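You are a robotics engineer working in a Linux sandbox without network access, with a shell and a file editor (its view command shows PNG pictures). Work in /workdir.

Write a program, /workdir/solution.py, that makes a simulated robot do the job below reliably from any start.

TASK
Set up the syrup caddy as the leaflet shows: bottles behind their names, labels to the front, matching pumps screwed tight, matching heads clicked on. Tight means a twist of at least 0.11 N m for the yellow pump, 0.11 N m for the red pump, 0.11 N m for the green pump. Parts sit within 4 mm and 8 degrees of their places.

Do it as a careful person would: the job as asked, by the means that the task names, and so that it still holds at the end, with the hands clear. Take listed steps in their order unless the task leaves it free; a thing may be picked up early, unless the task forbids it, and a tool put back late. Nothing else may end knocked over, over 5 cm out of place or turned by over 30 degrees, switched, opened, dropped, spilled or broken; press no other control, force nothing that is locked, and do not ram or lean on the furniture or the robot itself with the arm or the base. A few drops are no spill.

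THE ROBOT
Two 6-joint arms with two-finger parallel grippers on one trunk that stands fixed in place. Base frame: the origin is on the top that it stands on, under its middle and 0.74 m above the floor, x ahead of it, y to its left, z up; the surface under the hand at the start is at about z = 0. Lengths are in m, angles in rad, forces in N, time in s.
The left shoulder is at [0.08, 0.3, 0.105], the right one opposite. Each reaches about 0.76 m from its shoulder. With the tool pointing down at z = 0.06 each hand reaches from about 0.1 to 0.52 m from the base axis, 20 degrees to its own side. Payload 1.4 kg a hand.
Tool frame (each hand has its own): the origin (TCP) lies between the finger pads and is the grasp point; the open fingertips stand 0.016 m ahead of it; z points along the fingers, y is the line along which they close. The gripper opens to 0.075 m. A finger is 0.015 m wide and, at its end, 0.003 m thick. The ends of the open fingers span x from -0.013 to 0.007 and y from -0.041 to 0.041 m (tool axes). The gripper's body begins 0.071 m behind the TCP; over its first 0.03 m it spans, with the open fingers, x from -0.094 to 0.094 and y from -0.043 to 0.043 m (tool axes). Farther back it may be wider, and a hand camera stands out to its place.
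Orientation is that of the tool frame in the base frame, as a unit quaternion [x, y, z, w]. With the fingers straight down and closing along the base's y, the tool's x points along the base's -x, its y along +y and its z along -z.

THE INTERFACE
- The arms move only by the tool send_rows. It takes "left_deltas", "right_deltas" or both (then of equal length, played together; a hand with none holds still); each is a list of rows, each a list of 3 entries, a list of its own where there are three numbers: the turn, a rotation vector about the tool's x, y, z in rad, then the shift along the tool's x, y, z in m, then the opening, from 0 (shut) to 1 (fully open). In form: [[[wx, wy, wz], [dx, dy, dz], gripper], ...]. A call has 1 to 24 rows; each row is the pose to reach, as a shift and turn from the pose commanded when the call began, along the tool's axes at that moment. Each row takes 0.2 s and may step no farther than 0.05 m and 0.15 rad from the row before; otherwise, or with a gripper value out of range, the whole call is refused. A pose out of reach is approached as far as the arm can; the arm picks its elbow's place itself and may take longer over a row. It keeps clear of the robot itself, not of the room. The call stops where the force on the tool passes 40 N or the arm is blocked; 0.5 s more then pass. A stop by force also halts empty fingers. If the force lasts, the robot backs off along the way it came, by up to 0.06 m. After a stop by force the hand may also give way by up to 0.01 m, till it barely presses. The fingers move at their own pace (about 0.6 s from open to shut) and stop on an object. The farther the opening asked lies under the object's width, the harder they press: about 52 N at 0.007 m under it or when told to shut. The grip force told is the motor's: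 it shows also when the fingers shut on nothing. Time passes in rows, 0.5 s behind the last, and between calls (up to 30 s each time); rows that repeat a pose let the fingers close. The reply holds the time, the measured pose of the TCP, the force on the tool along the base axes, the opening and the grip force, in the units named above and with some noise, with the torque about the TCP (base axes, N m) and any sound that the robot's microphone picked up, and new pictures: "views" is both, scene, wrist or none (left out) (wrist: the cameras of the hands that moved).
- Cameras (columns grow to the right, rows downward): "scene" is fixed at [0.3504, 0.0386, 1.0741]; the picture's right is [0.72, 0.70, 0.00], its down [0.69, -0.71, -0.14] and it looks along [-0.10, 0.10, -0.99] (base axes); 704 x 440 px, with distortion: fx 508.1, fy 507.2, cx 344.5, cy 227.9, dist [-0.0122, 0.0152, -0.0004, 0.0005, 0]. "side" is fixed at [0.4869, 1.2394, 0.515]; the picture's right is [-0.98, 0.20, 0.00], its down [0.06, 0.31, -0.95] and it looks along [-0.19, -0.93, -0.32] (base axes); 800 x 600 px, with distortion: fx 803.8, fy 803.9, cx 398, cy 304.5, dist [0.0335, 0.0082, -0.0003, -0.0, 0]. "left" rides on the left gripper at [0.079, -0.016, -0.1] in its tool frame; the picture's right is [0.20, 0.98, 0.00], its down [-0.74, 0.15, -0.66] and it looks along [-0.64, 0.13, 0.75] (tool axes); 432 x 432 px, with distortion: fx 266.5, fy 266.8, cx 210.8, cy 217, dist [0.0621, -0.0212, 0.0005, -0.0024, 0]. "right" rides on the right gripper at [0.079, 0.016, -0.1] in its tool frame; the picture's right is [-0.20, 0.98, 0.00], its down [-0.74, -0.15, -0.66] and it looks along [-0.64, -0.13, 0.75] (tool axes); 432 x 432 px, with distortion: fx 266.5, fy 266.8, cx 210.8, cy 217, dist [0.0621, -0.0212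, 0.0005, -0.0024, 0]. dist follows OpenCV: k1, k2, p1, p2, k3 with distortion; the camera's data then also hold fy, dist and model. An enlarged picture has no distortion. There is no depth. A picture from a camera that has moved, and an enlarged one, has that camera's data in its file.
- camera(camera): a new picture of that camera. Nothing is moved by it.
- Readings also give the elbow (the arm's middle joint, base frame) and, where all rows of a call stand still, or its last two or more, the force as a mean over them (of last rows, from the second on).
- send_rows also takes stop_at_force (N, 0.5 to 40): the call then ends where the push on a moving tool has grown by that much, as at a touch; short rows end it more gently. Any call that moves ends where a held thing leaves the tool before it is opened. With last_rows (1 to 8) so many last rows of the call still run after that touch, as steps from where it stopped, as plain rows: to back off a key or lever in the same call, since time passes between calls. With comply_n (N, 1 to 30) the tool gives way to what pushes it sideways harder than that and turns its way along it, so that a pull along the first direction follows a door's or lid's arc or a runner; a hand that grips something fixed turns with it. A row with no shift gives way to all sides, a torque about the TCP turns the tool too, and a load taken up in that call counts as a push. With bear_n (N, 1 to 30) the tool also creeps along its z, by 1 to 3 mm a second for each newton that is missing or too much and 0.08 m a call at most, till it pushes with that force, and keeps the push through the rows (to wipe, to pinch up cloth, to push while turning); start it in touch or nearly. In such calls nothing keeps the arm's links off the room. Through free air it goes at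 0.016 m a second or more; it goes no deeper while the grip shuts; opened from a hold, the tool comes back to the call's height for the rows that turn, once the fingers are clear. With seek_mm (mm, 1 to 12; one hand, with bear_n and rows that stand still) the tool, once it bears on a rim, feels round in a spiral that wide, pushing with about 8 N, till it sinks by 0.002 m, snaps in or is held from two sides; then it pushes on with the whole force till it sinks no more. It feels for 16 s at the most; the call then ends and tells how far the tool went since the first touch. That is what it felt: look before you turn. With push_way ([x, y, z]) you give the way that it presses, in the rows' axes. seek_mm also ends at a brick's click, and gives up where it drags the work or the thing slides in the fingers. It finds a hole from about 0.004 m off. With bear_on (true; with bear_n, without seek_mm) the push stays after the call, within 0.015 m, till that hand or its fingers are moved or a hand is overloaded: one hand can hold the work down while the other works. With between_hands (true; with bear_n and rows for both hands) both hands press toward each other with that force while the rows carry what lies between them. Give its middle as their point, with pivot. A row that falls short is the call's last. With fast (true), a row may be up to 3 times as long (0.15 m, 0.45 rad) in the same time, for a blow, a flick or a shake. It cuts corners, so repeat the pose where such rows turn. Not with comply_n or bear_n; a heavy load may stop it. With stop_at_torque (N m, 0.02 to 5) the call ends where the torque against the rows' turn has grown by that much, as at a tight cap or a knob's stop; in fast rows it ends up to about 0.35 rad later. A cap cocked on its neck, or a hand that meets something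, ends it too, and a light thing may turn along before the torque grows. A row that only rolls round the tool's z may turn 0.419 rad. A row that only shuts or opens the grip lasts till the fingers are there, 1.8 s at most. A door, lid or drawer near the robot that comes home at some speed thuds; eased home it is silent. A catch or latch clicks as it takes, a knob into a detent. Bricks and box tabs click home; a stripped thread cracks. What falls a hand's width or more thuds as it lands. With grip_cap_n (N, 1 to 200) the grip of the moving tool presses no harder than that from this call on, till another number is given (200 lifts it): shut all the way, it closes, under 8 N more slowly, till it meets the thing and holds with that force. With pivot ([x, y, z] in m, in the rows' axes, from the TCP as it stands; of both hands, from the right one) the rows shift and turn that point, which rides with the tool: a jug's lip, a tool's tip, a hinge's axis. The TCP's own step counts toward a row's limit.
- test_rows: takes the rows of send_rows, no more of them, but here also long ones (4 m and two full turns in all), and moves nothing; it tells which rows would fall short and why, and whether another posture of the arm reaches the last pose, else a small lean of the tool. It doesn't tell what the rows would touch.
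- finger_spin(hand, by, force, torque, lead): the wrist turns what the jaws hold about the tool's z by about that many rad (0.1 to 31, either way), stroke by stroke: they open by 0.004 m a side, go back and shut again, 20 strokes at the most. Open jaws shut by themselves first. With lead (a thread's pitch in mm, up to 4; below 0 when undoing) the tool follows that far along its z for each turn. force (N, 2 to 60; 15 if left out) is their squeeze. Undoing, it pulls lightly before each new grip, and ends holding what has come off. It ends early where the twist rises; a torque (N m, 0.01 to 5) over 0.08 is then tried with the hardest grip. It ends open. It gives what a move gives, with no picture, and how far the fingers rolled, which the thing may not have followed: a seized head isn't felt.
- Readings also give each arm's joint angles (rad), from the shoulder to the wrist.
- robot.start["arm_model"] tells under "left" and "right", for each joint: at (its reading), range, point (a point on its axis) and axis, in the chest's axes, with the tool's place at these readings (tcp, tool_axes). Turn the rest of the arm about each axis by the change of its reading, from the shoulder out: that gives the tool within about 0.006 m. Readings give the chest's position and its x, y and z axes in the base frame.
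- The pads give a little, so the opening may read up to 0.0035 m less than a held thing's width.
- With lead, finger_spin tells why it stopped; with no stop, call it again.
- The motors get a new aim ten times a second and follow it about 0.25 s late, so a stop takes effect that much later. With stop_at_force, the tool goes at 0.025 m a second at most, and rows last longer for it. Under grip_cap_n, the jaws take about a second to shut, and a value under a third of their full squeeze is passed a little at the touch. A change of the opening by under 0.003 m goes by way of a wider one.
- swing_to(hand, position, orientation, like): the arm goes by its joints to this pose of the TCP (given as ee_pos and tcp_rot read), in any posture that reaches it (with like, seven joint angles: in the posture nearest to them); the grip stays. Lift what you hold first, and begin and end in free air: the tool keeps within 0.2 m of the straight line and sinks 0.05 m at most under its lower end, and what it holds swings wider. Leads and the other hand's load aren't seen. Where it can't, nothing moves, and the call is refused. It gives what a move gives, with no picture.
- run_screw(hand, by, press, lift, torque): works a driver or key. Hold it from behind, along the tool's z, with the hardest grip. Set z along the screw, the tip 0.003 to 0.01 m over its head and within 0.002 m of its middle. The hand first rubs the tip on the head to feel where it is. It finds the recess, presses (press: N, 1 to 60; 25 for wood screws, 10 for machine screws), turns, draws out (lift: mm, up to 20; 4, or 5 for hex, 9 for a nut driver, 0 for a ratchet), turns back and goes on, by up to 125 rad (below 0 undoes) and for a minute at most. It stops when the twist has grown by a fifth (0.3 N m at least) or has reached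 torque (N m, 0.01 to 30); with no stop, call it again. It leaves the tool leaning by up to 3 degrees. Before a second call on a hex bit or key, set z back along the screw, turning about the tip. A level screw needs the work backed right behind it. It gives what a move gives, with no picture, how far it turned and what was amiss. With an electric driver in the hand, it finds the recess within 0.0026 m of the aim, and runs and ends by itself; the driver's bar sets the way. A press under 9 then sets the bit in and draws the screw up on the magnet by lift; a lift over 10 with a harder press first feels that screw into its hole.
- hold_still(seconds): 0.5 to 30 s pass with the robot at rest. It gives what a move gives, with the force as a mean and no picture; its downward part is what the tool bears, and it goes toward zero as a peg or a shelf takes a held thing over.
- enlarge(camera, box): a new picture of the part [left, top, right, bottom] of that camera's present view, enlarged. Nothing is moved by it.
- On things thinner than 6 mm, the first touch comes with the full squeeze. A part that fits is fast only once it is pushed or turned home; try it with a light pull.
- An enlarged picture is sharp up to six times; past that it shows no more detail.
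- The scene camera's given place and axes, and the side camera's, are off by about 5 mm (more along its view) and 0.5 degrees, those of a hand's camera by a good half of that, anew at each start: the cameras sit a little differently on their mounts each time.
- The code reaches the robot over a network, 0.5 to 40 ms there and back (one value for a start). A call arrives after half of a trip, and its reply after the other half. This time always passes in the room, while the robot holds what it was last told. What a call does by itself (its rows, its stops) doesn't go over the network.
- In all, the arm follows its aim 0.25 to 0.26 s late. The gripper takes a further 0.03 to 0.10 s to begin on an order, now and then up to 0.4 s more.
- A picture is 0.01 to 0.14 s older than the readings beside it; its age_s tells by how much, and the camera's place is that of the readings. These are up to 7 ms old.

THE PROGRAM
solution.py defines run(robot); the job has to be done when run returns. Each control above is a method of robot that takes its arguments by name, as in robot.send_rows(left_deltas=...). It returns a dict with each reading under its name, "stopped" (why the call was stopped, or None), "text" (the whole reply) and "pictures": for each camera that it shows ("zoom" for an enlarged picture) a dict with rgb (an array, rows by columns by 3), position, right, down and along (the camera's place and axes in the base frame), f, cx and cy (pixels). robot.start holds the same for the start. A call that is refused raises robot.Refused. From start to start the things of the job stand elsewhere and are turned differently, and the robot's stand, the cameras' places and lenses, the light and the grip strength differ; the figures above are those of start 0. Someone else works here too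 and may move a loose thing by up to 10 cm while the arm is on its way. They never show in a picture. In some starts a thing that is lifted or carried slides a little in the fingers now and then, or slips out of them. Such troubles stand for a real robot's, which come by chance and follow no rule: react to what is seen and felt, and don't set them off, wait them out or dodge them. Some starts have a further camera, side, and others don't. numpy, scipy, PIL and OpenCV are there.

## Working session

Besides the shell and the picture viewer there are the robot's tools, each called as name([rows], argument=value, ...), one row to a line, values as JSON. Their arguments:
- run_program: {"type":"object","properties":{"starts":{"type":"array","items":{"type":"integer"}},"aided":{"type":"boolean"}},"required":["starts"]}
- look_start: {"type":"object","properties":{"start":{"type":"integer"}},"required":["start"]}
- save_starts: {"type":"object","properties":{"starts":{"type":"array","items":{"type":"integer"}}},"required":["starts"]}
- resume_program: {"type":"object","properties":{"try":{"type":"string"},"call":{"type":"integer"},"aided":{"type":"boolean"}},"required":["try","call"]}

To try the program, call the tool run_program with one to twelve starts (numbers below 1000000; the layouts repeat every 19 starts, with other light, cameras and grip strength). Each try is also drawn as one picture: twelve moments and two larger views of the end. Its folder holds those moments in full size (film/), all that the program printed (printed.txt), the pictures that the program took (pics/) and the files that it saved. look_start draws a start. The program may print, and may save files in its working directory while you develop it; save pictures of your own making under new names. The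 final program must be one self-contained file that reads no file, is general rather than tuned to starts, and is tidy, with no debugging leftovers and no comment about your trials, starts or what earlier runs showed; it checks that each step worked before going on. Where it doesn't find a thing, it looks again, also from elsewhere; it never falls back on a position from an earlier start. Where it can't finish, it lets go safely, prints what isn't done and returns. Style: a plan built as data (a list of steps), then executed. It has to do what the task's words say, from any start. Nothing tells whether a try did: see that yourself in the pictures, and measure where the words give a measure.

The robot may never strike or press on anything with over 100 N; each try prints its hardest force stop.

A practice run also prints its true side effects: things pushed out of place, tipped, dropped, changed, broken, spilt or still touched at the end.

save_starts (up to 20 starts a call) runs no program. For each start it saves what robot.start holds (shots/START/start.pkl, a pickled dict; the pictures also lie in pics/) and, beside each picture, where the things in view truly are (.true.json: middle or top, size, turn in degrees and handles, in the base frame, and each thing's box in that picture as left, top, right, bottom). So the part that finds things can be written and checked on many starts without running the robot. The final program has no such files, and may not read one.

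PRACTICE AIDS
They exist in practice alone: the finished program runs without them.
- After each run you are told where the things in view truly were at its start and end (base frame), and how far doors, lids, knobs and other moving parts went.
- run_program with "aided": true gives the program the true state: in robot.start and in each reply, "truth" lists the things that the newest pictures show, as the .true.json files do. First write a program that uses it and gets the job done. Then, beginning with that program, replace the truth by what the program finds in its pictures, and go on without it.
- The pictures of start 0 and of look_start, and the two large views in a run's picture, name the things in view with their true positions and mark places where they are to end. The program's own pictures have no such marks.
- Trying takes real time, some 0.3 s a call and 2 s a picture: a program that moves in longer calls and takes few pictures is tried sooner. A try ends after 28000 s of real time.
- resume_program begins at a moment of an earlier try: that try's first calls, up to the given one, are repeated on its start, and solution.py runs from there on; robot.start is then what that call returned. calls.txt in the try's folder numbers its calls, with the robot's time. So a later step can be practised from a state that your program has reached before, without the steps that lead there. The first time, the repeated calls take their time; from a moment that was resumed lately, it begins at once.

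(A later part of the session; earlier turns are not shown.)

```bash
cd /workdir/dev; ls src; wc -l src/*; cat src/35_reading.py
```

```text
00_head.py
10_geom.py
15_belief.py
20_shapes.py
30_vision.py
35_reading.py
40_arm.py
50_paths.py
60_world.py
65_survey.py
70_grasps.py
80_job.py
90_plan.py
    11 src/00_head.py
   101 src/10_geom.py
    79 src/15_belief.py
   237 src/20_shapes.py
   314 src/30_vision.py
    55 src/35_reading.py
   252 src/40_arm.py
   163 src/50_paths.py
   332 src/60_world.py
   175 src/65_survey.py
   179 src/70_grasps.py
   499 src/80_job.py
    60 src/90_plan.py
  2457 total


# ---------------------------------------------------------------- reading labels and names

LABELLED = 0.25
HUES = np.array([[0.25, 1.0], [1.15, 0.15], [-0.55, 0.45], [0.05, 0.05]])
TINTS = np.array([[0.15, 0.99], [0.98, -0.17], [-0.93, 0.37]])


def face_colours(views, camera, at, depth, xs, zs, others):
    """The colours on a grid (mm) over the face toward -y of a frame, or None if the views don't show it well."""
    x, z = np.meshgrid(xs, zs)
    points = place(at, np.c_[x.ravel(), np.full(x.size, -depth), z.ravel()] * MM)
    view, eye = sharpest_view(views, camera, points.mean(0)), camera[:3, 3]
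    pixels = view.pixels(camera, points)
    if unit(eye - points.mean(0)) @ -at[:3, 1] < 0.25 or norm(pixels[-len(xs)] - pixels[0]) < 0.35 * np.ptp(zs):
        return None
    if (view.inside(pixels) & ~hidden(eye, points, others, 0.002)).mean() < 0.85:
        return None
    return logs(view.sample(pixels.reshape(*x.shape, 2)))


def label_score(views, camera, bottle, face, others):
    """How much a face of the bottle looks like a white field between two coloured bands; nan if it isn't seen."""
    at = bottle.at @ pose(rot(2, face * np.pi / 2))
    colours = face_colours(views, camera, at, 25, np.arange(-14, 15, 2), np.arange(30, 76), others)
    if colours is None:
        return np.nan
    tone = np.convolve(np.median(colours @ PAINT_AXES[COLOURS.index(bottle.colour)], 1), np.ones(3) / 3, 'same')
    slips = np.arange(-3, 4)
    return np.minimum(tone[6 + slips] - tone[13 + slips], tone[40 + slips] - tone[33 + slips]).max()


def hue_of(colours):
    """The index of the nearest of the three colours and grey, for logarithms of red, green and blue."""
    return norm(-np.diff(colours)[..., None, :] - HUES, axis=-1).argmin(-1)


def has_colour(view, camera, thing, others, table):
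    """Whether the thing's own colour, rather than another or the table's, lies just inside its outline."""
    points, normals, paints, *_ = thing.outline(camera[:3, 3], 0.002, others)
    pixels = view.pixels(camera, (points - 0.0025 * normals)[paints < len(COLOURS)])
    pixels = pixels[view.inside(pixels)]
    if not len(pixels):
        return False
    tints = (np.diff(table) - np.diff(logs(view.sample(pixels[None])[0]))) @ TINTS.T
    shares = np.bincount(tints.argmax(1), tints.max(1) > 0.17, len(COLOURS)) / len(pixels)
    return COLOURS[shares.argmax()] == thing.colour and shares.max() > 0.25


def plate_colours(views, camera, caddy, side, others):
    """What each of the three places for a name shows on one long side of the caddy: a hue, or -1 if it isn't seen."""
    at = caddy.at @ pose(rot(2, side * np.pi))
    found = [face_colours(views, camera, at, 40, np.arange(-32, 33, 4) + x, np.arange(12, 31, 2), others) for x in (-90, 0, 90)]
    return np.array([-1 if colours is None else np.bincount(hue_of(colours).ravel()).argmax() for colours in found])
```

```bash
cd /workdir/dev; cat ed.py build.py; cat src/00_head.py src/10_geom.py src/15_belief.py
```

```text
def sub(f,a,b,n=1):
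    f='/workdir/dev/src/'+f.replace('.py','')+'.py' if '/' not in f and f[0].isdigit() else f
    s=open(f).read();assert a in s,(f,a);open(f,'w').write(s.replace(a,b,n))
def cut(f,a,b,new):
    """replace from a up to (not including) b; b None = end"""
    f='/workdir/dev/src/'+f.replace('.py','')+'.py' if '/' not in f and f[0].isdigit() else f
    s=open(f).read();i=s.index(a);j=len(s) if b is None else s.index(b,i+1);open(f,'w').write(s[:i]+new+s[j:])
import glob,sys,re
def source(upto='99'):
    return ''.join(open(f).read() for f in sorted(glob.glob('/workdir/dev/src/*.py')) if f.split('/')[-1][:2]<=upto)
if __name__=='__main__':
    s=source()
    open('/workdir/dev/lib.py','w').write(s)
    if sys.argv[1:]==['final']: s=re.sub(r'(?m)^ *say\(.*\n','',s)
    else:
        for f in sys.argv[1:]: s+='\n'+open('/workdir/dev/'+f).read()
    open('/workdir/solution.py','w').write(s)
import copy
from collections import Counter, namedtuple
from itertools import islice, permutations, product

import cv2
import numpy as np
from numpy.linalg import inv, norm
from scipy.linalg import block_diag
from scipy.spatial import ConvexHull
from scipy.spatial.transform import Rotation


# ---------------------------------------------------------------- poses

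DEG = np.pi / 180
MM = 0.001
UP = np.array([0.0, 0.0, 1.0])


def rot(axis, angle):
    """Rotation matrices about a coordinate axis (0, 1 or 2)."""
    angle = np.asarray(angle, float)
    i, j = (axis + 1) % 3, (axis + 2) % 3
    R = np.zeros(angle.shape + (3, 3))
    R[..., axis, axis] = 1
    R[..., i, i] = R[..., j, j] = np.cos(angle)
    R[..., j, i] = np.sin(angle)
    R[..., i, j] = -np.sin(angle)
    return R


def pose(R=np.eye(3), p=(0, 0, 0)):
    T = np.zeros(np.broadcast_shapes(np.shape(R)[:-2], np.shape(p)[:-1]) + (4, 4))
    T[..., :3, :3], T[..., :3, 3], T[..., 3, 3] = R, p, 1
    return T


def shift(*xyz):
    return pose(p=np.ravel(xyz))


def upright(p, yaw):
    return pose(rot(2, yaw), p)


def raised(T, height):
    return pose(p=np.multiply.outer(height, UP)) @ T


def spun(at, step=15):
    """A pose in all its turns about its own z, so many degrees apart."""
    return at @ pose(rot(2, np.arange(0, 360, step) * DEG))


def yaw_of(T):
    return np.arctan2(T[1, 0] - T[0, 1], T[0, 0] + T[1, 1])


def level(T):
    return upright(T[:3, 3], yaw_of(T))


def lean_of(T):
    return np.arccos(np.clip(T[2, 2], -1, 1))


def wrap(angle, period=2 * np.pi):
    return (angle + period / 2) % period - period / 2


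def unit(v):
    return v / np.maximum(norm(v, axis=-1, keepdims=True), 1e-12)


def place(T, points):
    """Points carried by one pose or by a stack of poses."""
    return points @ np.swapaxes(T[..., :3, :3], -1, -2) + T[..., None, :3, 3]


def nudge(T, twist):
    """T shifted by twist[:3] and turned about its own origin by twist[3:], in outer axes."""
    return pose(Rotation.from_rotvec(twist[..., 3:]).as_matrix() @ T[:3, :3], T[:3, 3] + twist[..., :3])


def twist(A, B):
    """The nudge that takes A to B."""
    return np.r_[B[:3, 3] - A[:3, 3], Rotation.from_matrix(B[:3, :3] @ A[:3, :3].T).as_rotvec()]


def between(A, B, step=0.02, turn=0.1):
    """Evenly spaced poses after A, up to B."""
    way = twist(A, B)
    count = int(max(norm(way[:3]) / step, norm(way[3:]) / turn)) + 1
    return nudge(A, np.arange(1, count + 1)[:, None] / count * way)


def lever(arm):
    """How a nudge about one point shows at another that lies so far from it."""
    L = np.eye(6)
    L[:3, 3:] = np.cross(np.eye(3), arm).T
    return L


def doubt_between(doubt, A, B):
    """The covariance of pose B as seen from pose A, from the joint covariance of the two."""
    apart = np.c_[-lever(B[:3, 3] - A[:3, 3]), np.eye(6)]
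    return apart @ doubt @ apart.T


def spread(xy, z, lean, yaw):
    """Covariance of a nudge, from deviations in mm and degrees."""
    return np.diag(np.r_[np.array([xy, xy, z]) * MM, np.array([lean, lean, yaw]) * DEG] ** 2)


# ---------------------------------------------------------------- what is known, and how surely

class Body:
    """A frame that rides on its parent, or else stands in the room."""

    def __init__(self, local=None, parent=None):
        self.local, self.parent = local, parent

    @property
    def at(self):
        return self.local if self.parent is None else self.parent.at @ self.local

    def rides_on(self, other):
        return self.parent is not None and (self.parent is other or self.parent.rides_on(other))

    def effect(self):
        """How this body's own errors nudge it, in the room's axes."""
        return np.kron(np.eye(2), np.eye(3) if self.parent is None else self.parent.at[:3, :3])

    def correct(self, error):
        self.local = nudge(self.local, error)


class Belief:
    """One Gaussian over the errors of all bodies: things, cameras and the arms' joints."""

    def __init__(self):
        self.rows, self.P = {}, np.zeros((0, 0))

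    def reset(self, body, covariance):
        if body not in self.rows:
            self.rows[body] = np.arange(len(covariance)) + len(self.P)
            self.P = np.pad(self.P, (0, len(covariance)))
        self.fade(self.rows[body], 0.0, covariance)

    def fade(self, rows, kept, covariance):
        self.P[rows] *= kept
        self.P[:, rows] *= kept
        self.P[np.ix_(rows, rows)] += covariance

    def loosen(self, body, covariance):
        self.fade(self.rows[body], 1.0, covariance)

    def put(self, body, parent, local, covariance):
        body.parent, body.local = parent, local
        self.reset(body, covariance)

    def effects(self, bodies):
        H = np.zeros((len(bodies), 6, len(self.P)))
        for rows, body in zip(H, bodies):
            origin, link = body.at[:3, 3], body
            while link is not None:
                rows[:, self.rows[link]] = lever(origin - link.at[:3, 3]) @ link.effect()
                link = link.parent
        return H.reshape(-1, len(self.P))

    def doubt(self, bodies):
        H = self.effects(bodies)
        return H @ self.P @ H.T + 1e-10 * np.eye(len(H))

    def turn(self, camera, angle, point):
        """Shift the estimates so that a camera sees the point as if it were turned by that rotation vector."""
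        ray = point - camera.at[:3, 3]
        seen = np.c_[np.cross(np.eye(3), ray) / (ray @ ray), np.eye(3)]
        doubt = self.doubt([camera])
        self.learn([camera], doubt @ seen.T @ np.linalg.solve(seen @ doubt @ seen.T, angle))

    def learn(self, bodies, nudges, covariance=None):
        """Take over that these bodies are really nudged so, with that covariance left."""
        H, before = self.effects(bodies), self.doubt(bodies)
        gain = np.linalg.solve(before, H @ self.P).T
        if covariance is not None:
            self.P -= gain @ (before - covariance) @ gain.T
            self.P = (self.P + self.P.T) / 2
        errors = gain @ nudges
        for body, rows in self.rows.items():
            body.correct(errors[rows])
```

```bash
cd /workdir/dev; cat src/60_world.py src/65_survey.py
```

```text
# ---------------------------------------------------------------- the table as the robot knows it

MET = 0.45
ENOUGH_POINTS = 10
MARGIN = 0.018
TALLEST = 0.16
FINGERTIPS = np.array([[0, -0.045, 0.02], [0, 0.045, -0.02]])
MIDDLE = np.array([0.28, 0.0, 0.0])
PARKED = np.array([(heading, *fold, 0, 0) for heading in np.linspace(-2.4, 2.4, 25)
                   for fold in ((-0.65, 1.45, 1.4), (-0.5, 1.35, 1.4), (-0.1, 1.0, 1.4))])

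# How surely a thing sits in its place on each kind of thing, and on the table.
SEATS = {'caddy': spread(1.5, 0.5, 0.4, 2), 'stand': spread(0.8, 0.3, 1.5, 0.01), 'bottle': spread(0.6, 1.5, 1.5, 0.01),
         'pump': spread(0.6, 1.5, 2, 3)}
ON_TABLE = spread(2.5, 0.2, 0.2, 3)
ASKEW = spread(2.5, 0.5, 2, 4)


def drift(thing):
    """How a thing may have shifted unnoticed: in the fingers, on its seat or on the table."""
    if isinstance(thing.parent, Arm):
        rolls = {'bottle': (0.6, 4, 0.6), 'pump': (1.5, 5, 1.5), 'head': (2, 5, 5)}[thing.kind]
        pads = lever(thing.local[:3, 3])
        return pads @ np.diag(np.r_[np.array([2.5, 0.3, 3]) * MM, np.array(rolls) * DEG] ** 2) @ pads.T
    if thing.parent is not None:
        return 2 * SEATS[thing.parent.kind]
    return 2 * (ASKEW if thing.stance in FALLEN or thing.kind == 'pump' else ON_TABLE)


class World:
    """The arms, the cameras and the things, and the ways to look at them and to get about between them."""

    def __init__(self, robot):
        self.robot, self.belief, self.things = robot, Belief(), {}
        self.arms = [Arm(robot, hand, self.belief) for hand in SHOULDERS]
        self.starts = np.array([arm.at[:3, 3] for arm in self.arms])
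        self.scene = Body(View(robot.start['pictures']['scene']).told)
        self.belief.reset(self.scene, spread(5, 8, 0.7, 0.6))
        self.fixtures = [Thing('post', local=np.eye(4)), Thing('pole', local=pose(rot(1, -19.2 * DEG), (-0.01, 0, 0.12)))]
        self.random, self.trained, self.done = np.random.default_rng(1), set(), set()
        self.lost, self.doubted = {}, set()
        self.slots, self.plates, self.faces = {}, np.full((2, 3), -1), {}

    def add(self, thing, covariance, parent=None):
        """Take up a thing that was found; what was known of it before no longer counts."""
        known = self.things.setdefault(thing.name, thing)
        self.belief.put(known, parent, thing.at if parent is None else inv(parent.at) @ thing.at, covariance)
        known.stance = thing.stance
        self.forget(known)
        return known

    def forget(self, thing):
        self.done = {(act, name) for act, name in self.done if name != thing.name}
        self.faces[thing.name] = np.full(4, np.nan)

    def remove(self, thing):
        self.belief.put(thing, None, thing.at, ON_TABLE)
        self.forget(thing)
        self.doubted.discard(thing.name)
        del self.things[thing.name]

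    def lose(self, thing):
        """Note that a thing is no longer where it was; it may have fallen there."""
        self.lost[thing.name] = thing.at[:3, 3] * [1, 1, 0]
        self.remove(thing)

    def turn_frame(self, thing, angle):
        """Call another side of a symmetric thing its front; nothing moves by it."""
        turn = pose(rot(2, angle))
        thing.local = thing.local @ turn
        for rider in self.riders(thing):
            rider.local = turn.T @ rider.local

    def beside(self, thing):
        """The things that neither are this one nor ride on it."""
        thing = self.things.get(thing.name, thing)
        return [other for other in self.things.values() if other is not thing and not other.rides_on(thing)]

    def riders(self, thing):
        return [other for other in self.things.values() if other.parent is thing]

    def need(self, name):
        if name not in self.things:
            raise Trouble(f'the {name} has not been found')
        return self.things[name]

    def load_of(self, arm):
        return next((thing for thing in self.things.values() if thing.parent is arm), None)

    def nearest_arm(self, thing):
        return min(self.arms, key=lambda arm: norm(thing.at[:2, 3] - arm.home[:2, 3]))

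    def robot_parts(self, but=None):
        return self.fixtures + [part for arm in self.arms if arm is not but for part in arm.links() + [arm.foot]]

    def room(self, arm, opening, without=(), **more):
        things = [thing for thing in self.things.values() if thing not in without and not thing.rides_on(arm)]
        if 'leaflet' in self.things:
            front = level(self.things['leaflet'].at)
            things.append(Thing('wall', local=front @ shift(0, max(place(inv(front), self.starts)[:, 1].max(), 0.1), 0)))
        return Room(arm, things + self.robot_parts(arm), opening, **more)

    def ground(self, step=0.03):
        """Points of the table within the arms' reach and before the leaflet."""
        spots = np.mgrid[-0.15:0.7:step, -0.6:0.61:step, 0:1].reshape(3, -1).T
        if 'leaflet' in self.things:
            spots = spots[place(inv(level(self.things['leaflet'].at)), spots)[:, 1] < 0]
        gaps = norm(spots[:, None, :2] - [arm.home[:2, 3] for arm in self.arms], axis=-1).min(1)
        return spots[(gaps > 0.05) & (gaps < 0.63)]

    def chances(self, spots):
        """How likely each spot is to hold a missing thing: most so near where one was lost, else near the middle."""
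        lost = [at for name, at in self.lost.items() if name not in self.things]
        return sum(weight * np.exp(-(norm(spots - at, axis=1) / width) ** 2)
                   for at, width, weight in [(MIDDLE, 0.28, 1)] + [(at, 0.14, 8) for at in lost])

    def free_spots(self, thing, later):
        """Places on the table, amid the things and the arms' feet, with room around them now and later."""
        standing = [other for world in (self, later) for other in world.things.values() if other.name != thing.name]
        planes = ConvexHull([body.at[:2, 3] for body in standing + [arm.parent for arm in self.arms]]).equations
        spots = np.mgrid[0:0.6:0.035, -0.6:0.6:0.035, 0:1].reshape(3, -1).T
        spots = spots[(spots[:, :2] @ planes[:, :2].T + planes[:, 2]).max(1) < 0.05]
        for arm in self.arms:
            spots = spots[norm(spots[:, :2] - arm.home[:2, 3], axis=1) > 0.14]
        for other in standing + self.fixtures:
            for solid in other.solids():
                spots = spots[solid.distance(place(inv(other.at), spots + 0.01 * UP)) > 0.055]
        return spots

    def travel(self, arm, goal, opening, floor=0.0):
        """Take the empty hand to a posture; if it is stopped, it goes back the way it came."""
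        if abs(goal - arm.q).max() < 0.01 and opening == arm.asked:
            return
        room, start = self.room(arm, max(opening, arm.gap), floor=floor), np.clip(arm.q, LOWEST + 0.01, HIGHEST - 0.01)
        unsure = np.sqrt(np.linalg.eigvalsh(self.belief.doubt([arm])[:3, :3]).max())
        for margin in (min(MARGIN + unsure, 0.04), MARGIN, MARGIN / 3):
            path = joint_path(room, start, goal, margin)
            if path is not None:
                break
        else:
            raise Trouble('there is no clear way for the hand')
        arm.asked = opening
        try:
            arm.follow(path)
        except Trouble:
            arm.refused = np.vstack([arm.refused, arm.nominal(goal[None])])
            arm.follow(path[norm(path - arm.q, axis=1).argmin()::-1])
            raise

    def park(self, arm, spots=None):
        """Fold the arm up where it leaves most of the table, or of these spots, open from above and to the scene camera."""
        if arm.parked and spots is None:
            return
        spots = self.ground() if spots is None else spots
        postures = PARKED[self.room(arm, FULL_OPENING).clearance(PARKED) > 0.04]
        if 'leaflet' not in self.things:
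            postures = postures[abs(postures[:, 0] - arm.q[0]) < 0.15]
        weights = self.chances(spots)
        costs = [np.average(hidden(self.scene.at[:3, 3], spots, links) + 0.3 * hidden(10 * UP, spots, links), weights=weights)
                 for links in map(arm.links, postures)] + 0.008 * norm(postures - arm.q, axis=1)
        self.travel(arm, postures[np.argmin(costs)], FULL_OPENING, np.clip(arm.at[2, 3] - 0.04, 0, TALLEST))
        arm.parked = True

    def find_fingers(self, arm):
        """Learn how the camera sits on its hand from where it shows the fingers; tells whether it showed both."""
        view, eye, doubt = self.view(arm.hand), arm.camera.at, self.belief.doubt([arm.camera, arm.fingers])
        guesses = likely_poses(view, eye, arm.fingers, [], [arm.fingers.at], 2 * doubt_between(doubt, eye, arm.fingers.at), 5)
        fit = max((Fit([view], eye, [arm.fingers], doubt, [], 0.015, guess) for guess in guesses), key=lambda fit: fit.merit)
        say('   fingers', round(fit.merit, 2), fit.support)
        if fit.support[arm.fingers.name] > 0.7:
            self.belief.learn([arm.camera, arm.fingers], fit.nudges, fit.covariance)
        return fit.support[arm.fingers.name] > 0.7

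    def make_ready(self, arm):
        """Park the other arm and, the first time, learn this arm's errors from a few looks in different postures."""
        for other in self.arms:
            if other is not arm:
                self.park(other)
        if arm in self.trained:
            return
        marks = [thing for thing in self.things.values() if thing.kind in ('caddy', 'stand')]
        marks.sort(key=lambda mark: norm(mark.at[:2, 3] - arm.home[:2, 3]))
        sightings, looks, steady = Counter(), Counter(), False
        for near, mark, turn in product((0.22, 0.3), marks, (0.0, 1.2, -1.2, 0.6, -0.6)):
            if sum(sightings.values()) >= 3 or looks[mark] - sightings[mark] >= 3:
                continue
            top = mark.solids()[0]
            points = place(mark.at, top.centre + top.half * [[-0.8, 0, 1.1], [0, 0, 1.1], [0.8, 0, 1.1]])
            posture = self.viewpoint(arm, points, near=near, far=near + 0.08, turn=turn)
            if posture is not None:
                self.travel(arm, posture, FULL_OPENING)
                steady = steady or self.find_fingers(arm)
                sightings[mark] += steady and mark in self.look(arm, focus=place(arm.at, FINGERTIPS))
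                looks[mark] += 1
        if sum(sightings.values()) < 2:
            arm.forget_errors()
            raise Trouble(f'the {arm.hand} hand does not find its bearings')
        for mark in marks:
            if not self.trained and looks[mark] >= 3 and not sightings[mark] and not self.riders(mark):
                self.remove(mark)
        self.trained.add(arm)

    def view(self, name):
        return View(self.robot.camera(camera=name)['pictures'][name])

    def enlarge(self, name, view, camera, points, most):
        """An enlarged view around these points, if that gains anything."""
        pixels = np.clip(view.pixels(camera, points), 0, view.size)
        share = np.clip((np.ptp(pixels, axis=0) / view.size).max() * 1.15 + 0.04, 1 / most, 1)
        if share > 0.75:
            return []
        size = share * view.size
        corner = np.clip((pixels.min(0) + pixels.max(0) - size) / 2, 0, view.size - size)
        box = np.r_[corner, corner + size].round().astype(int).tolist()
        return [View(self.robot.enlarge(camera=name, box=box)['pictures']['zoom'])]

    def observe(self, eye, views, things, blockers, reach):
        """Fit the things to the views and learn from those that are where they were thought to be."""
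        things = list(things)
        while things:
            others = [thing for thing in self.things.values() if thing not in things] + blockers
            fit = Fit(views, eye.at, things, self.belief.doubt([eye, *things]), others, reach)
            met = [thing for thing in things if fit.support[thing.name] >= MET]
            if met == things:
                self.belief.learn([eye, *things], fit.nudges, fit.covariance)
                break
            things = met
        return things

    def track(self, eye, views, thing, blockers, reach):
        """Like observe, for a thing that may have shifted; it is taken to have done so only if that fits clearly better."""
        others, doubt = [other for other in self.things.values() if other is not thing] + blockers, self.belief.doubt([eye, thing])
        view = sharpest_view(views, eye.at, place(thing.at, thing.solids()[0].middle[None])[0])
        wider = doubt + block_diag(np.zeros((6, 6)), thing.effect() @ drift(thing) @ thing.effect().T)

        def shifted(starts):
            guesses = likely_poses(view, eye.at, thing, others, starts, doubt_between(wider, eye.at, thing.at))
            nearest = [min(starts, key=lambda start: norm(twist(start, guess))) for guess in guesses]
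            return [(Fit(views, eye.at, [thing.moved(start)], wider, others, view.span(eye.at, start, 0.0012), guess), start)
                    for start, guess in zip(nearest, guesses)]

        still = Fit(views, eye.at, [thing], doubt, others, reach)
        fit, start = max([(still, thing.at)] + shifted([thing.at]), key=lambda each: each[0].merit + 0.07 * (each[0] is still))
        if thing.stance == 'head' and fit.merit < 0.8:
            best = fit
            fit, start = max([(best, start)] + shifted(spun(thing.at, 20)), key=lambda each: each[0].merit + 0.19 * (each[0] is best))
        if fit.support[thing.name] < MET:
            return []
        if fit is not still:
            thing.local = thing.local @ inv(thing.at) @ start
            self.belief.loosen(thing, drift(thing))
        self.belief.learn([eye, thing], fit.nudges, fit.covariance)
        return [thing]

    def in_view(self, eye, view, things, blockers):
        """Those things of which the view should show enough."""
        seen, camera = [], eye.at
        for thing in things:
            if (thing.at[:3, 3] - camera[:3, 3]) @ camera[:3, 2] > 0.03:
                others = [other for other in self.things.values() if other is not thing] + blockers
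                points = thing.outline(camera[:3, 3], 0.003, others)[0]
                if view.inside(view.pixels(camera, points), 4).sum() >= ENOUGH_POINTS:
                    seen.append(thing)
        return seen

    def look(self, arm, watched=(), focus=None):
        """Look with a hand's camera, closer at the focus points; gives the things that were seen in their places."""
        view = self.view(arm.hand)
        blockers = self.robot_parts(arm)
        parts = [thing for thing in self.things.values() if thing.kind != 'leaflet']
        for thing in parts:
            self.belief.loosen(thing, spread(0.1, 0.05, 0.03, 0.05) * (6 if thing.parent is arm else 1))
        things = self.in_view(arm.camera, view, parts, blockers + [arm.fingers])
        standing = [thing for thing in things if not thing.rides_on(arm)]
        unsure = np.sqrt(np.linalg.eigvalsh(self.belief.doubt([arm.camera])[3:, 3:]).max())
        if standing and unsure > 0.9 * DEG:
            reach = min(4 * unsure, 0.16)
            camera = aim_camera(view, arm.camera.at, standing, blockers + [arm.fingers], reach, 0.7 * reach)
            self.belief.turn(arm.camera, twist(arm.camera.at, camera)[3:], np.mean([t.at[:3, 3] for t in standing], 0))
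        views = [view] + (self.enlarge(arm.hand, view, arm.camera.at, focus, 3) if focus is not None else [])
        seen = self.observe(arm.camera, views, [t for t in things if t not in watched] + [arm.fingers], blockers, 0.05)
        for thing in watched:
            seen += self.track(arm.camera, views, thing, blockers + [arm.fingers], 0.05)
        for thing in seen:
            others = [other for other in self.things.values() if other is not thing] + blockers + [arm.fingers]
            if thing.stance == 'bottle' and thing.parent is not arm:
                scores = [label_score(views, arm.camera.at, thing, face, others) for face in range(4)]
                say('   label', thing.name, thing.stance, np.round(scores, 2), round(yaw_of(thing.at) / DEG))
                self.faces[thing.name] = np.fmax(self.faces[thing.name], scores)
            elif thing.kind == 'caddy':
                plates = np.array([plate_colours(views, arm.camera.at, thing, side, others) for side in range(2)])
                self.plates = np.where(plates < 0, self.plates, plates)
        return seen

    def viewpoint(self, arm, points, normals=None, near=0.16, far=0.26, turn=None):
        """A clear posture, not far from the present one, whose camera sees many of these points (facing it)."""
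        count, middle = 1500, points.mean(0)
        heading = np.arctan2(*(middle - arm.home[:3, 3])[1::-1])
        yaws = heading + (self.random.uniform(-2.0, 2.0, count) if turn is None else turn + self.random.normal(0, 0.2, count))
        tools = tool_pose(np.zeros(3), yaws, self.random.uniform(-10, 45, count) * DEG)
        tipped = rot(2, heading) @ rot(1, -self.random.uniform(0, 30, count) * DEG) @ rot(2, -heading)
        tools = pose(tipped) @ tools
        rays = unit(self.random.normal([-0.33, 0, 0.94], [0.08, 0.15, 0], (count, 3)))
        target = arm.camera.local[:3, 3] + rays * self.random.uniform(near, far, (count, 1))
        tools[:, :3, 3] = middle - np.einsum('nij,nj->ni', tools[:, :3, :3], target)
        q = arm.joints(tools)
        eyes = (tools @ arm.camera.local)[:, :3, 3]
        facing = np.ones((count, len(points))) if normals is None else \
            np.clip(((unit(eyes[:, None] - points) * normals).sum(-1) - 0.2) / 0.25, 0, 1)
        effort = 0.1 * norm(np.nan_to_num(q - arm.q) * [2, 1, 1, 1, 1, 0.4], axis=1)
        order = np.argsort(effort - facing.mean(1))
        order = order[slack(q[order]) > 0.04][:300]
        order = order[self.room(arm, FULL_OPENING).clearance(q[order]) > 0.03][:40]
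        if not len(order):
            return None
        things = list(self.things.values()) + self.fixtures
        shares = np.array([(facing[k] * ~hidden(eyes[k], points, things, 0.0)).mean() for k in order])
        best = (shares - effort[order]).argmax()
        return q[order[best]] if shares[best] > 0 else None

    def aim_at(self, points, normals=None):
        """Bring a hand to where its camera sees these points well; gives that arm."""
        for arm in sorted(self.arms, key=lambda arm: norm(points.mean(0) - arm.home[:3, 3])):
            for far in (0.26, 0.36, 0.36):
                posture = self.viewpoint(arm, points, normals, far=far)
                if posture is not None:
                    self.make_ready(arm)
                    self.travel(arm, posture, FULL_OPENING)
                    return arm
        raise Trouble('no hand gets a view')


# ---------------------------------------------------------------- finding the things

NAMES = ['leaflet', 'caddy', 'stand'] + [f'{colour} {kind}' for kind in ('bottle', 'pump', 'head') for colour in COLOURS[::-1]]
FAINT, FOUND, SURE = 0.42, 0.52, 0.7
OVERLOOKED = 0.03
STANCE_ODDS = {'bottle': 0.06, 'head': 0.06, 'upturned head': 0.1}
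FARTHEST_MOVED = 0.15
UNPLACED = spread(200, 0.2, 0.2, 30)
# How the table is swept for each stance: the step (m), the turn (degrees) and the turn after which it looks the same.
SWEEPS = {'leaflet': (0.02, 6, 360), 'caddy': (0.012, 6, 180), 'stand': (0.008, 6, 180), 'bottle': (0.008, 18, 90),
          'head': (0.005, 24, 360), 'lying bottle': (0.008, 10, 360), 'lying pump': (0.006, 10, 360),
          'left-side head': (0.005, 20, 360), 'right-side head': (0.005, 20, 360), 'upturned head': (0.005, 24, 360)}


def scene_view(world):
    """The scene camera's picture, made sharper from enlarged parts."""
    view, parts = world.view('scene'), []
    reach = view.pixels(world.scene.at, world.ground())
    for cell in np.ndindex(3, 3):
        low, high = view.size * cell // 3, view.size * np.add(cell, 1) // 3
        if ((reach >= low) & (reach < high)).all(1).any():
            parts.append(View(world.robot.enlarge(camera='scene', box=np.r_[low, high].tolist())['pictures']['zoom']))
    return view.patched(parts, 3)


def perches(world, thing):
    """The places on other things where this one may be found, as those things and poses on them."""
    places = {'bottle': [('caddy', shift(x * SLOT_PITCH, 0, SLOT_FLOOR)) for x in (-1, 0, 1)],
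              'pump': [('stand', shift(x * STAND_PITCH, 0, STAND_HEIGHT)) for x in (-1, 0, 1)]
              + [(f'{thing.colour} bottle', shift(0, 0, PUMP_LOOSE))],
              'head': [(f'{thing.colour} pump', upright(HEAD_SEAT * UP, yaw * DEG)) for yaw in range(0, 360, 30)]}
    return [(world.things[name], local) for name, local in places.get(thing.stance, []) if name in world.things]


def table_poses(world, view, camera, thing, blockers):
    """Rough poses on the table in which the view may show the thing, and how far they may be off."""
    step, turn, period = SWEEPS[thing.stance]
    spots = world.ground(step)
    spots = spots[view.inside(view.pixels(camera, spots), -0.05 * view.f)]
    if thing.name in world.things:
        spots = spots[norm(spots[:, :2] - thing.at[:2, 3], axis=1) < FARTHEST_MOVED]
    for other in world.beside(thing):
        for solid in other.solids():
            spots = spots[solid.distance(place(inv(other.at), spots + 0.002 * UP)) > 0.005]
    if not len(spots):
        return [], None
    rest = pose(rot(0, -LEAFLET_LEAN)) if thing.kind == 'leaflet' else thing.rest()
    stances = upright(np.zeros(3), np.arange(0, period, turn) * DEG) @ rest
    mask = open_pixels(view, camera, blockers + [other for other in world.beside(thing) if other.kind != 'leaflet'])
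    method = sweep_print if thing.kind == 'leaflet' else sweep
    bulk = Thing(thing.kind, thing.colour, parts=thing.parts[:2]) if thing.kind == 'pump' else thing
    return method(view, camera, bulk, spots, stances, step, mask, 10), spread(0.8 * step / MM, 0.2, 0.2, 0.6 * turn)


def sightings(world, view, camera, thing, blockers):
    """Where the view may show the thing: how well it fits there, the thing in that pose and what it stands on."""
    groups = [(base, [base.at @ local], 2 * SEATS[base.kind] + spread(0, 0, 0, 10 * (thing.kind == 'head')))
              for base, local in perches(world, thing)]
    if thing.stance in SWEEPS:
        groups.append((None, *table_poses(world, view, camera, thing, blockers)))
    eye, others, ground = camera[:3, 3], world.beside(thing) + blockers, world.ground()
    ground = ground[view.shows(camera, ground, others)]
    for base, starts, doubt in [group for group in groups if group[1] and len(ground)]:
        table = np.median(logs(view.smooth[view.nearest(view.pixels(camera, ground))]), 0)
        for at in likely_poses(view, camera, thing, others, starts, doubt, min(len(starts), 6)):
            fit = Fit([view], camera, [thing.moved(at)], block_diag(1e-10 * np.eye(6), doubt), others, view.span(camera, at, 0.003))
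            found = fit.things[0]
            shown = view.shows(camera, found.outline(eye, 0.003)[0], others).mean()
            if shown > 0.3 and (not thing.colour or has_colour(view, camera, found, others, table)):
                yield fit.merit - 0.25 * max(0.8 - shown, 0), found, base


def search(world, eye, view, name, blockers):
    """Look for a thing all over the view, and take it up where it is found; tells how well it fits there."""
    thing = world.things.get(name) or Thing(*name.split()[::-1], local=np.eye(4))
    stances = [thing.kind] + [stance for stance in FALLEN if stance.endswith(thing.kind) and name in world.lost]
    seen = [each for stance in stances for each in sightings(world, view, eye.at, thing.moved(thing.at, stance), blockers)]
    say('   search', name, *['%s %.2f %s %s;' % (f.stance[:7], m, b.name if b else '', (f.at[:3, 3] * 1000).round()) for s in stances for m, f, b in sorted([e for e in seen if e[1].stance == s], key=lambda e: -e[0])[:1]])
    merit, found, base = max(seen, key=lambda each: each[0] + STANCE_ODDS.get(each[1].stance, 0), default=(0, None, None))
    if merit < (FAINT if thing.kind in ('bottle', 'leaflet') and base is None else FOUND):
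        return 0
    if name in world.things and thing.kind in ('caddy', 'stand'):
        yaw = yaw_of(thing.at) + wrap(yaw_of(found.at) - yaw_of(thing.at), np.pi)
        world.belief.put(thing, None, upright(found.at[:3, 3], yaw), UNPLACED)
    else:
        thing = world.add(found, UNPLACED if base is None else 2 * SEATS[base.kind], base)
    if base is None:
        world.observe(eye, [view], [thing], blockers, view.span(eye.at, found.at, 0.003))
        world.belief.loosen(thing, drift(thing) / 2 if thing.colour else 0.5 * ON_TABLE)
        if thing.colour and (merit < SURE or name in world.lost):
            world.doubted.add(name)
    return merit


def out_of_place(world, eye, view, blockers):
    """The things that the view should show and doesn't."""
    things = world.in_view(eye, view, [thing for thing in world.things.values() if thing.kind != 'leaflet'], blockers)
    missed = []
    for thing in things:
        others = [other for other in world.things.values() if other is not thing] + blockers
        doubt = world.belief.doubt([eye, thing]) + block_diag(np.zeros((6, 6)), spread(1.5, 0.3, 0.3, 2))
        if view.shows(eye.at, thing.outline(eye.at[:3, 3], 0.003)[0], others).mean() > 0.4:
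            fit = Fit([view], eye.at, [thing], doubt, others, view.span(eye.at, thing.at, 0.006))
            if fit.support[thing.name] < 0.9 * MET:
                say('   out of place', thing.name, round(fit.support[thing.name], 2))
                missed.append(thing)
    return missed


def take_stock(world, eye, view, blockers, spots):
    """Search the view for what is missing; gives the chance that a thing at each spot was overlooked."""
    for name in NAMES:
        if name not in world.things:
            search(world, eye, view, name, blockers)
    around = spots[:, None] + 0.025 * np.array([[1, 0, 0.4], [-1, 0, 0.4], [0, 1, 0.4], [0, -1, 0.4]])
    shown = view.shows(eye.at, around.reshape(-1, 3), list(world.things.values()) + blockers).reshape(-1, 4).all(1)
    return np.where(shown, OVERLOOKED, 1.0)


def make_sure(world, thing):
    """Look from near at a thing that was lost or made out only faintly; it counts as missing unless that look finds it."""
    arm = world.aim_at(corners(thing)[::8] + 0.01 * UP)
    world.look(arm)
    view, around = world.view(arm.hand), np.vstack([corners(thing) + way for way in 0.03 * np.eye(3) - 0.015])
    view = [view, *world.enlarge(arm.hand, view, arm.camera.at, around, 2)][-1]
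    if search(world, arm.camera, view, thing.name, world.robot_parts(arm) + [arm.fingers]) >= FOUND:
        world.lost.pop(thing.name, None)
    else:
        world.remove(thing)
    world.doubted.discard(thing.name)


def all_there(world):
    """Whether nothing is missing, once the doubted finds have been checked."""
    while world.doubted:
        make_sure(world, world.need(world.doubted.pop()))
    return len(world.things) == len(NAMES)


def survey(world):
    """Check where things are and find those that are missing: from above, with the arms aside, then with the hands."""
    for arm in world.arms:
        world.park(arm)
    view = scene_view(world)
    search(world, world.scene, view, 'leaflet', world.robot_parts())
    for thing in out_of_place(world, world.scene, view, world.robot_parts()):
        if thing.kind in ('caddy', 'stand'):
            search(world, world.scene, view, thing.name, world.robot_parts())
    for thing in out_of_place(world, world.scene, view, world.robot_parts()):
        if thing.colour and not world.riders(thing):
            world.lose(thing)
    spots = world.ground()
    missed = take_stock(world, world.scene, view, world.robot_parts(), spots)
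    if len(world.things) < len(NAMES):
        covered = spots[(missed == 1) & ~hidden(world.scene.at[:3, 3], spots, list(world.things.values()) + world.fixtures)]
        for arm in world.arms if len(covered) else []:
            world.park(arm, covered)
        missed = np.minimum(missed, take_stock(world, world.scene, scene_view(world), world.robot_parts(), spots))
    patches = norm(spots[:, None] - spots, axis=-1) < 0.1
    for _ in range(10):
        if all_there(world):
            return
        patch = patches[(patches @ (missed * world.chances(spots))).argmax()]
        points = spots[patch & (missed == missed[patch].max())] + 0.01 * UP
        arm = min(world.arms, key=lambda arm: norm((points.mean(0) - arm.home[:3, 3])[:2] + 0.1 * world.random.normal(size=2)))
        posture = world.viewpoint(arm, points, near=0.28, far=0.4)
        if posture is not None:
            world.make_ready(arm)
            world.travel(arm, posture, FULL_OPENING)
            world.look(arm)
            missed *= take_stock(world, arm.camera, world.view(arm.hand), world.robot_parts(arm) + [arm.fingers], spots)
        missed[patch] *= OVERLOOKED
    all_there(world)
```

```bash
cd /workdir/dev; cat src/70_grasps.py src/90_plan.py
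```

```text
# ---------------------------------------------------------------- choosing how to take and to set down

def grasp_set(yaws, tilts, height, depth):
    """Tool poses in a thing's frame that hold it at that height, so far beyond the TCP, and what each costs."""
    yaws, tilts = (np.ravel(grid) * DEG for grid in np.meshgrid(yaws, tilts))
    return tool_pose(height * UP, yaws, tilts) @ shift(0, 0, -depth), 0.6 * abs(tilts) + 0.8 * abs(wrap(yaws, np.pi / 2))


def fingertip_set(lean, aside):
    """Grasps of a head by the very fingertips, drawn back from its spout and leaning sideways.

    With aside, the hand stands off the head's middle, and the closing fingers slide the head there.
    """
    grasps, costs = grasp_set(np.r_[24:157:4, -140:-27:4], range(-38, 49, 3), 0.0125, 0.0)
    return grasps @ pose(rot(0, lean * DEG)) @ pose(p=np.outer(np.sign(grasps[:, 1, 0]), [0.003, 0, 0]) + [0, aside, -0.0135]), costs


def meets_spout(grasp, opening, margin):
    """Whether the fingers, opened so far and coming down to this grasp of a head, would meet its spout."""
    spout = np.mgrid[-4:5:8, -36:-11:2, 19:20].reshape(3, -1).T * MM
    return hidden(-10 * UP, spout, [Thing('fingers', local=grasp, parts=fingers(opening))], margin).any()


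def head_set():
    """The usual grasps of a head; those in which a closing finger brushes the spout cost more."""
    grasps, costs = grasp_set([55, 66, 78, 90, 102, 114, 125, -108, -90, -72], [-35, -25, -15, -7, 0, 8, 14, 20, 30, 40],
                              0.0125, 0.008)
    return grasps, costs + [any(meets_spout(grasp, opening, 0.0) for opening in (0.023, 0.033, 0.044)) for grasp in grasps]


def off_middle(grasp):
    """How far the held thing lies from midway between the fingers."""
    return (inv(grasp) @ shift(0, 0, HEAD_HEIGHT / 2))[1, 3]


def fallen_set(stance, yaws, height, depth):
    """Like grasp_set, for a fallen thing: yaws and height are those over the table."""
    grasps, costs = grasp_set(yaws, range(-40, 46, 5), height, depth)
    grasps = inv(FALLEN[stance]) @ grasps
    return grasps, 0.3 * costs + np.arccos(-grasps[:, 2, 2])


def shallow_set(lean, along):
    """Grasps of a lying bottle by its upper part, some way along it and leaning sideways."""
    grasps, costs = fallen_set('lying bottle', [0, 180], 0.043, 0.004)
    return upright(along * UP, lean * DEG) @ grasps, costs + 0.1 * abs(lean)


class Handling:
    """How a thing in some stance is held: its grasps, further sets to get it out of a corner, and the heights for them.

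    tips are the turns (heading of a level axis and angle, in degrees) after which a fallen thing settles nearer upright.
    """

    def __init__(self, usual, cramped=(), *, width, opening, squeeze, hover=0.04, lift=0.03, drop=0.03, tips=()):
        (self.grasps, self.costs), self.sets = usual, [usual, *cramped]
        self.width, self.opening, self.squeeze = width, opening, squeeze
        self.hover, self.lift, self.drop = hover, lift, drop
        self.tips = [pose(rot(0, angle * DEG) @ rot(2, -heading * DEG)) for heading, angle in tips]

    def opening_for(self, grasp):
        return self.opening + 1.3 * abs(off_middle(grasp))


HANDLING = {
    'bottle': Handling(grasp_set(range(0, 360, 90), range(-20, 41, 10), 0.078, 0.0),
                       [grasp_set(range(0, 360, 90), range(-35, 61, 5), 0.078, 0.006)],
                       width=0.05, opening=0.068, squeeze=FULL_SQUEEZE, hover=0.075, lift=0.015, drop=0.04),
    'pump': Handling(grasp_set([0], range(10, 51, 5), 0.0135, 0.008),
                     width=0.0346, opening=0.052, squeeze=20, lift=0.104, drop=0.112),
    'head': Handling(head_set(),
                     [fingertip_set(lean, aside) for lean in (0, -5, 5) for aside in (0, -0.007, 0.007, -0.013, 0.013)],
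                     width=0.024, opening=0.044, squeeze=12, lift=0.015, drop=0.018),
    'lying bottle': Handling(fallen_set('lying bottle', [0, 180], 0.028, 0.004),
                             [shallow_set(lean, along) for lean in (0, -8, 8, -14, 14) for along in (-0.02, -0.045, 0.005)],
                             width=0.05, opening=0.068, squeeze=FULL_SQUEEZE, hover=0.075, tips=[(90, -90)]),
    'lying pump': Handling(fallen_set('lying pump', [0, 180], 0.019, 0.008),
                           width=0.0346, opening=0.052, squeeze=20, drop=0.112),
    'left-side head': Handling(fallen_set('left-side head', [90, -90], 0.018, 0.014),
                               width=0.021, opening=0.032, squeeze=12, tips=[(90, -57)]),
    'right-side head': Handling(fallen_set('right-side head', [90, -90], 0.018, 0.014),
                                width=0.021, opening=0.032, squeeze=12, tips=[(90, 57)]),
    'upturned head': Handling(fallen_set('upturned head', [55, 125, -55, -125], 0.014, 0.012),
                              width=0.024, opening=0.044, squeeze=12, tips=[(35, -75), (-35, -75)]),
}
STRETCHED = 0.6
LEEWAY = 0.02
COLLAR_GRASPS = grasp_set([0], [0, 8, 16, 24], 0.0118, 0.008)[0]


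def rate(world, arm, thing, grasps, poses, height):
    """The cost of each grasp with the thing at each pose and up to that height over it; infinite if it can't be."""
    room = world.room(arm, HANDLING[thing.stance].opening_for(grasps[0]), without=[thing], leeway=LEEWAY)
    tools = (poses[None] @ grasps[:, None]).reshape(-1, 4, 4)
    lifts = np.r_[0, np.linspace(0.006, height, int(height / 0.04) + 2)]
    q = arm.joints(raised(tools[:, None], lifts))
    spare = slack(q).min(1)
    gaps, able = np.full(len(tools), FAR), (spare > 0.035) & (q[:, :, 2].min(1) > STRETCHED)
    for k, lift in enumerate(lifts):
        gaps[able] = np.minimum(gaps[able], room.clearance(q[able, k]) + 0.006 * (lift == 0))
        able &= gaps > 0.0055
    above = arm.joints(raised(tools[able], HANDLING[thing.stance].hover))
    able[able] = (slack(above) <= 0) | (room.clearance(above) > 0.0055)
    costs = 2 * (1 - np.minimum(gaps / 0.016, 1)) ** 2 + (1 - np.clip(spare / 0.2, 0, 1)) ** 2 \
        + 0.1 * abs(q[:, 0, 5]) + 0.5 * abs(q[:, 0, 4]) + 40 * np.maximum(0.025 - arm.guard_gap(q[:, 0]), 0)
    return np.where(able, costs, np.inf).reshape(len(grasps), len(poses))


Move = namedtuple('Move', 'arm grasp opening source target lift drop cost')


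def approach(arm, tool, height):
    """Postures from the tool's pose straight up to that height."""
    return arm.eased(raised(tool, np.linspace(0, height, int(abs(height) / 0.004) + 2)))


def allowed(arm, tool):
    """Whether the robot would let the hand come down to that pose."""
    return all(arm.allows(arm.frames(q)[-1]) for q in approach(arm, tool, 0.04)[::5])


def workable(world, thing, move):
    """Whether the hand gets down to the thing, and the thing from there to its target."""
    arm, handling, hold = move.arm, HANDLING[thing.stance], inv(move.grasp)
    for at, opening in ((move.source, move.opening), (move.target, handling.opening)):
        way = approach(arm, at @ move.grasp, handling.hover)
        if world.room(arm, opening, without=[thing], leeway=LEEWAY).clearance(way[2:]).min() < 0.004 or not allowed(arm, at @ move.grasp):
            return False
    room = world.room(arm, handling.width, without=[thing], load=thing, hold=hold)
    ends = raised(move.source, move.lift), raised(move.target, move.drop)
    return load_path(room, thing, hold, *ends, MARGIN / 2, 120) is not None


def direct_move(world, thing, sources, targets, lift, drop):
    """The best move from one of the sources to one of the targets, or None."""
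    handling, moves = HANDLING[thing.stance], []
    for arm in world.arms:
        far = 4 * norm(targets[0, :2, 3] - arm.home[:2, 3])
        for grasp, cost, take in zip(handling.grasps, handling.costs, rate(world, arm, thing, handling.grasps, sources, lift)):
            if np.isfinite(take.min()):
                put = rate(world, arm, thing, grasp[None], targets, drop)[0]
                moves.append(Move(arm, grasp, handling.opening, sources[take.argmin()], targets[put.argmin()], lift, drop,
                                  take.min() + put.min() + cost + far))
    return first_workable(world, thing, moves)


def first_workable(world, thing, moves):
    moves = sorted((move for move in moves if np.isfinite(move.cost)), key=lambda move: move.cost + 0.1 * world.random.random())
    return next((move for move in moves[:6] if workable(world, thing, move)), None)


def detour(world, thing, sources, targets, lift, drop, later=None):
    """The best move to a free spot from which the target can be reached, now or in a later world; or None."""
    handling, later = HANDLING[thing.stance], later or world
    spots = world.free_spots(thing, later)
    poses = (pose(p=spots)[:, None] @ spun(np.eye(4), 30)).reshape(-1, 4, 4) @ thing.rest()
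    onward, moves = np.full(len(poses), np.inf), []
    for arm in world.arms:
        ending = rate(later, arm, thing, handling.grasps, targets, drop).min(1) + handling.costs
        ending += 4 * norm(targets[0, :2, 3] - arm.home[:2, 3])
        for k in [k for k in np.argsort(ending)[:4] if np.isfinite(ending[k])]:
            onward = np.minimum(onward, ending[k] + rate(later, arm, thing, handling.grasps[[k]], poses, handling.lift)[0])
    onward += 1.5 * norm(poses[:, :2, 3] - sources[0, :2, 3], axis=1)
    best = np.argsort(onward)[:min(160, np.isfinite(onward).sum())]
    for arm in world.arms if len(best) and thing.stance != 'pump' else []:
        takes = []
        for rank, (grasps, costs) in enumerate(handling.sets):
            taking = rate(world, arm, thing, grasps, sources, lift)
            takes += zip(taking.min(1) + 0.5 * costs + 0.7 * min(rank, 2), grasps, sources[taking.argmin(1)])
        takes = sorted((take for take in takes if np.isfinite(take[0])), key=lambda take: take[0] + 0.2 * world.random.random())
        takes = (take for take in takes if thing.stance != 'head' or not meets_spout(take[1], handling.opening_for(take[1]), 0.0015))
        for cost, grasp, source in islice((take for take in islice(takes, 300) if allowed(arm, take[2] @ take[1])), 10):
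            centred = grasp @ shift(0, off_middle(grasp), 0)
            costs = cost + rate(world, arm, thing, centred[None], poses[best], handling.lift)[0] + onward[best]
            moves.append(Move(arm, centred, handling.opening_for(grasp), source @ grasp @ inv(centred), poses[best[costs.argmin()]],
                              lift, handling.lift, costs.min()))
    return first_workable(world, thing, moves)


# ---------------------------------------------------------------- the plan

# Steps run in the order of their stages; after names the act and the thing that have to be done first.
Step = namedtuple('Step', 'stage words act name after')
PLAN = [
    Step(0, 'raise the hands', raise_hands, None, None),
    Step(1, 'find everything', find_everything, None, None),
    Step(2, 'read the names on the caddy', read_names, 'caddy', None),
    *[Step(3, f'get the {c} head within reach', free_head, f'{c} head', (read_names, 'caddy')) for c in COLOURS],
    *[Step(4, f'stand the {c} bottle behind its name', stand_bottle, f'{c} bottle', (read_names, 'caddy')) for c in COLOURS],
    *[step for c in COLOURS for step in (
        Step(5, f'put the {c} pump into its bottle', insert_pump, f'{c} pump', (stand_bottle, f'{c} bottle')),
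        Step(5, f'screw the {c} pump tight', screw_pump, f'{c} pump', (insert_pump, f'{c} pump')))],
    *[Step(6, f'click the {c} head on', click_head, f'{c} head', (screw_pump, f'{c} pump')) for c in COLOURS],
    Step(7, 'look the caddy over', check_caddy, None, None),
]
TRIES = 5


def attempt(words, act, *arguments):
    """Run an act; tells whether it worked, and prints why if it didn't."""
    try:
        act(*arguments)
    except Exception as trouble:
        print(f'Could not {words}: {trouble}.')
        return False
    return True


def recover(world):
    """Empty the hands, then see anew where everything is."""
    for arm in world.arms:
        attempt(f'free the {arm.hand} hand', free_hand, world, arm)
    attempt('look the table over', survey, world)


def execute(world, plan):
    """Run the steps, each again after a failure; gives those that are not done in the end."""
    tries = Counter()
    while True:
        left = [step for step in plan if (step.act, step.name) not in world.done]
        ready = [step for step in left if tries[step] < TRIES and (step.after is None or step.after in world.done)]
        if not ready:
            return left
        step = min(ready, key=lambda step: (step.stage, tries[step]))
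        tries[step] += 1
        if attempt(step.words, step.act, world, step.name):
            world.done.add((step.act, step.name))
        else:
            recover(world)


def run(robot):
    world = World(robot)
    left = [step.words for step in execute(world, PLAN) if step.act is not free_head]
    for arm in world.arms:
        attempt(f'park the {arm.hand} arm', world.park, arm)
    print('Not done: ' + '; '.join(left) + '.' if left else 'The caddy is set up.')
```

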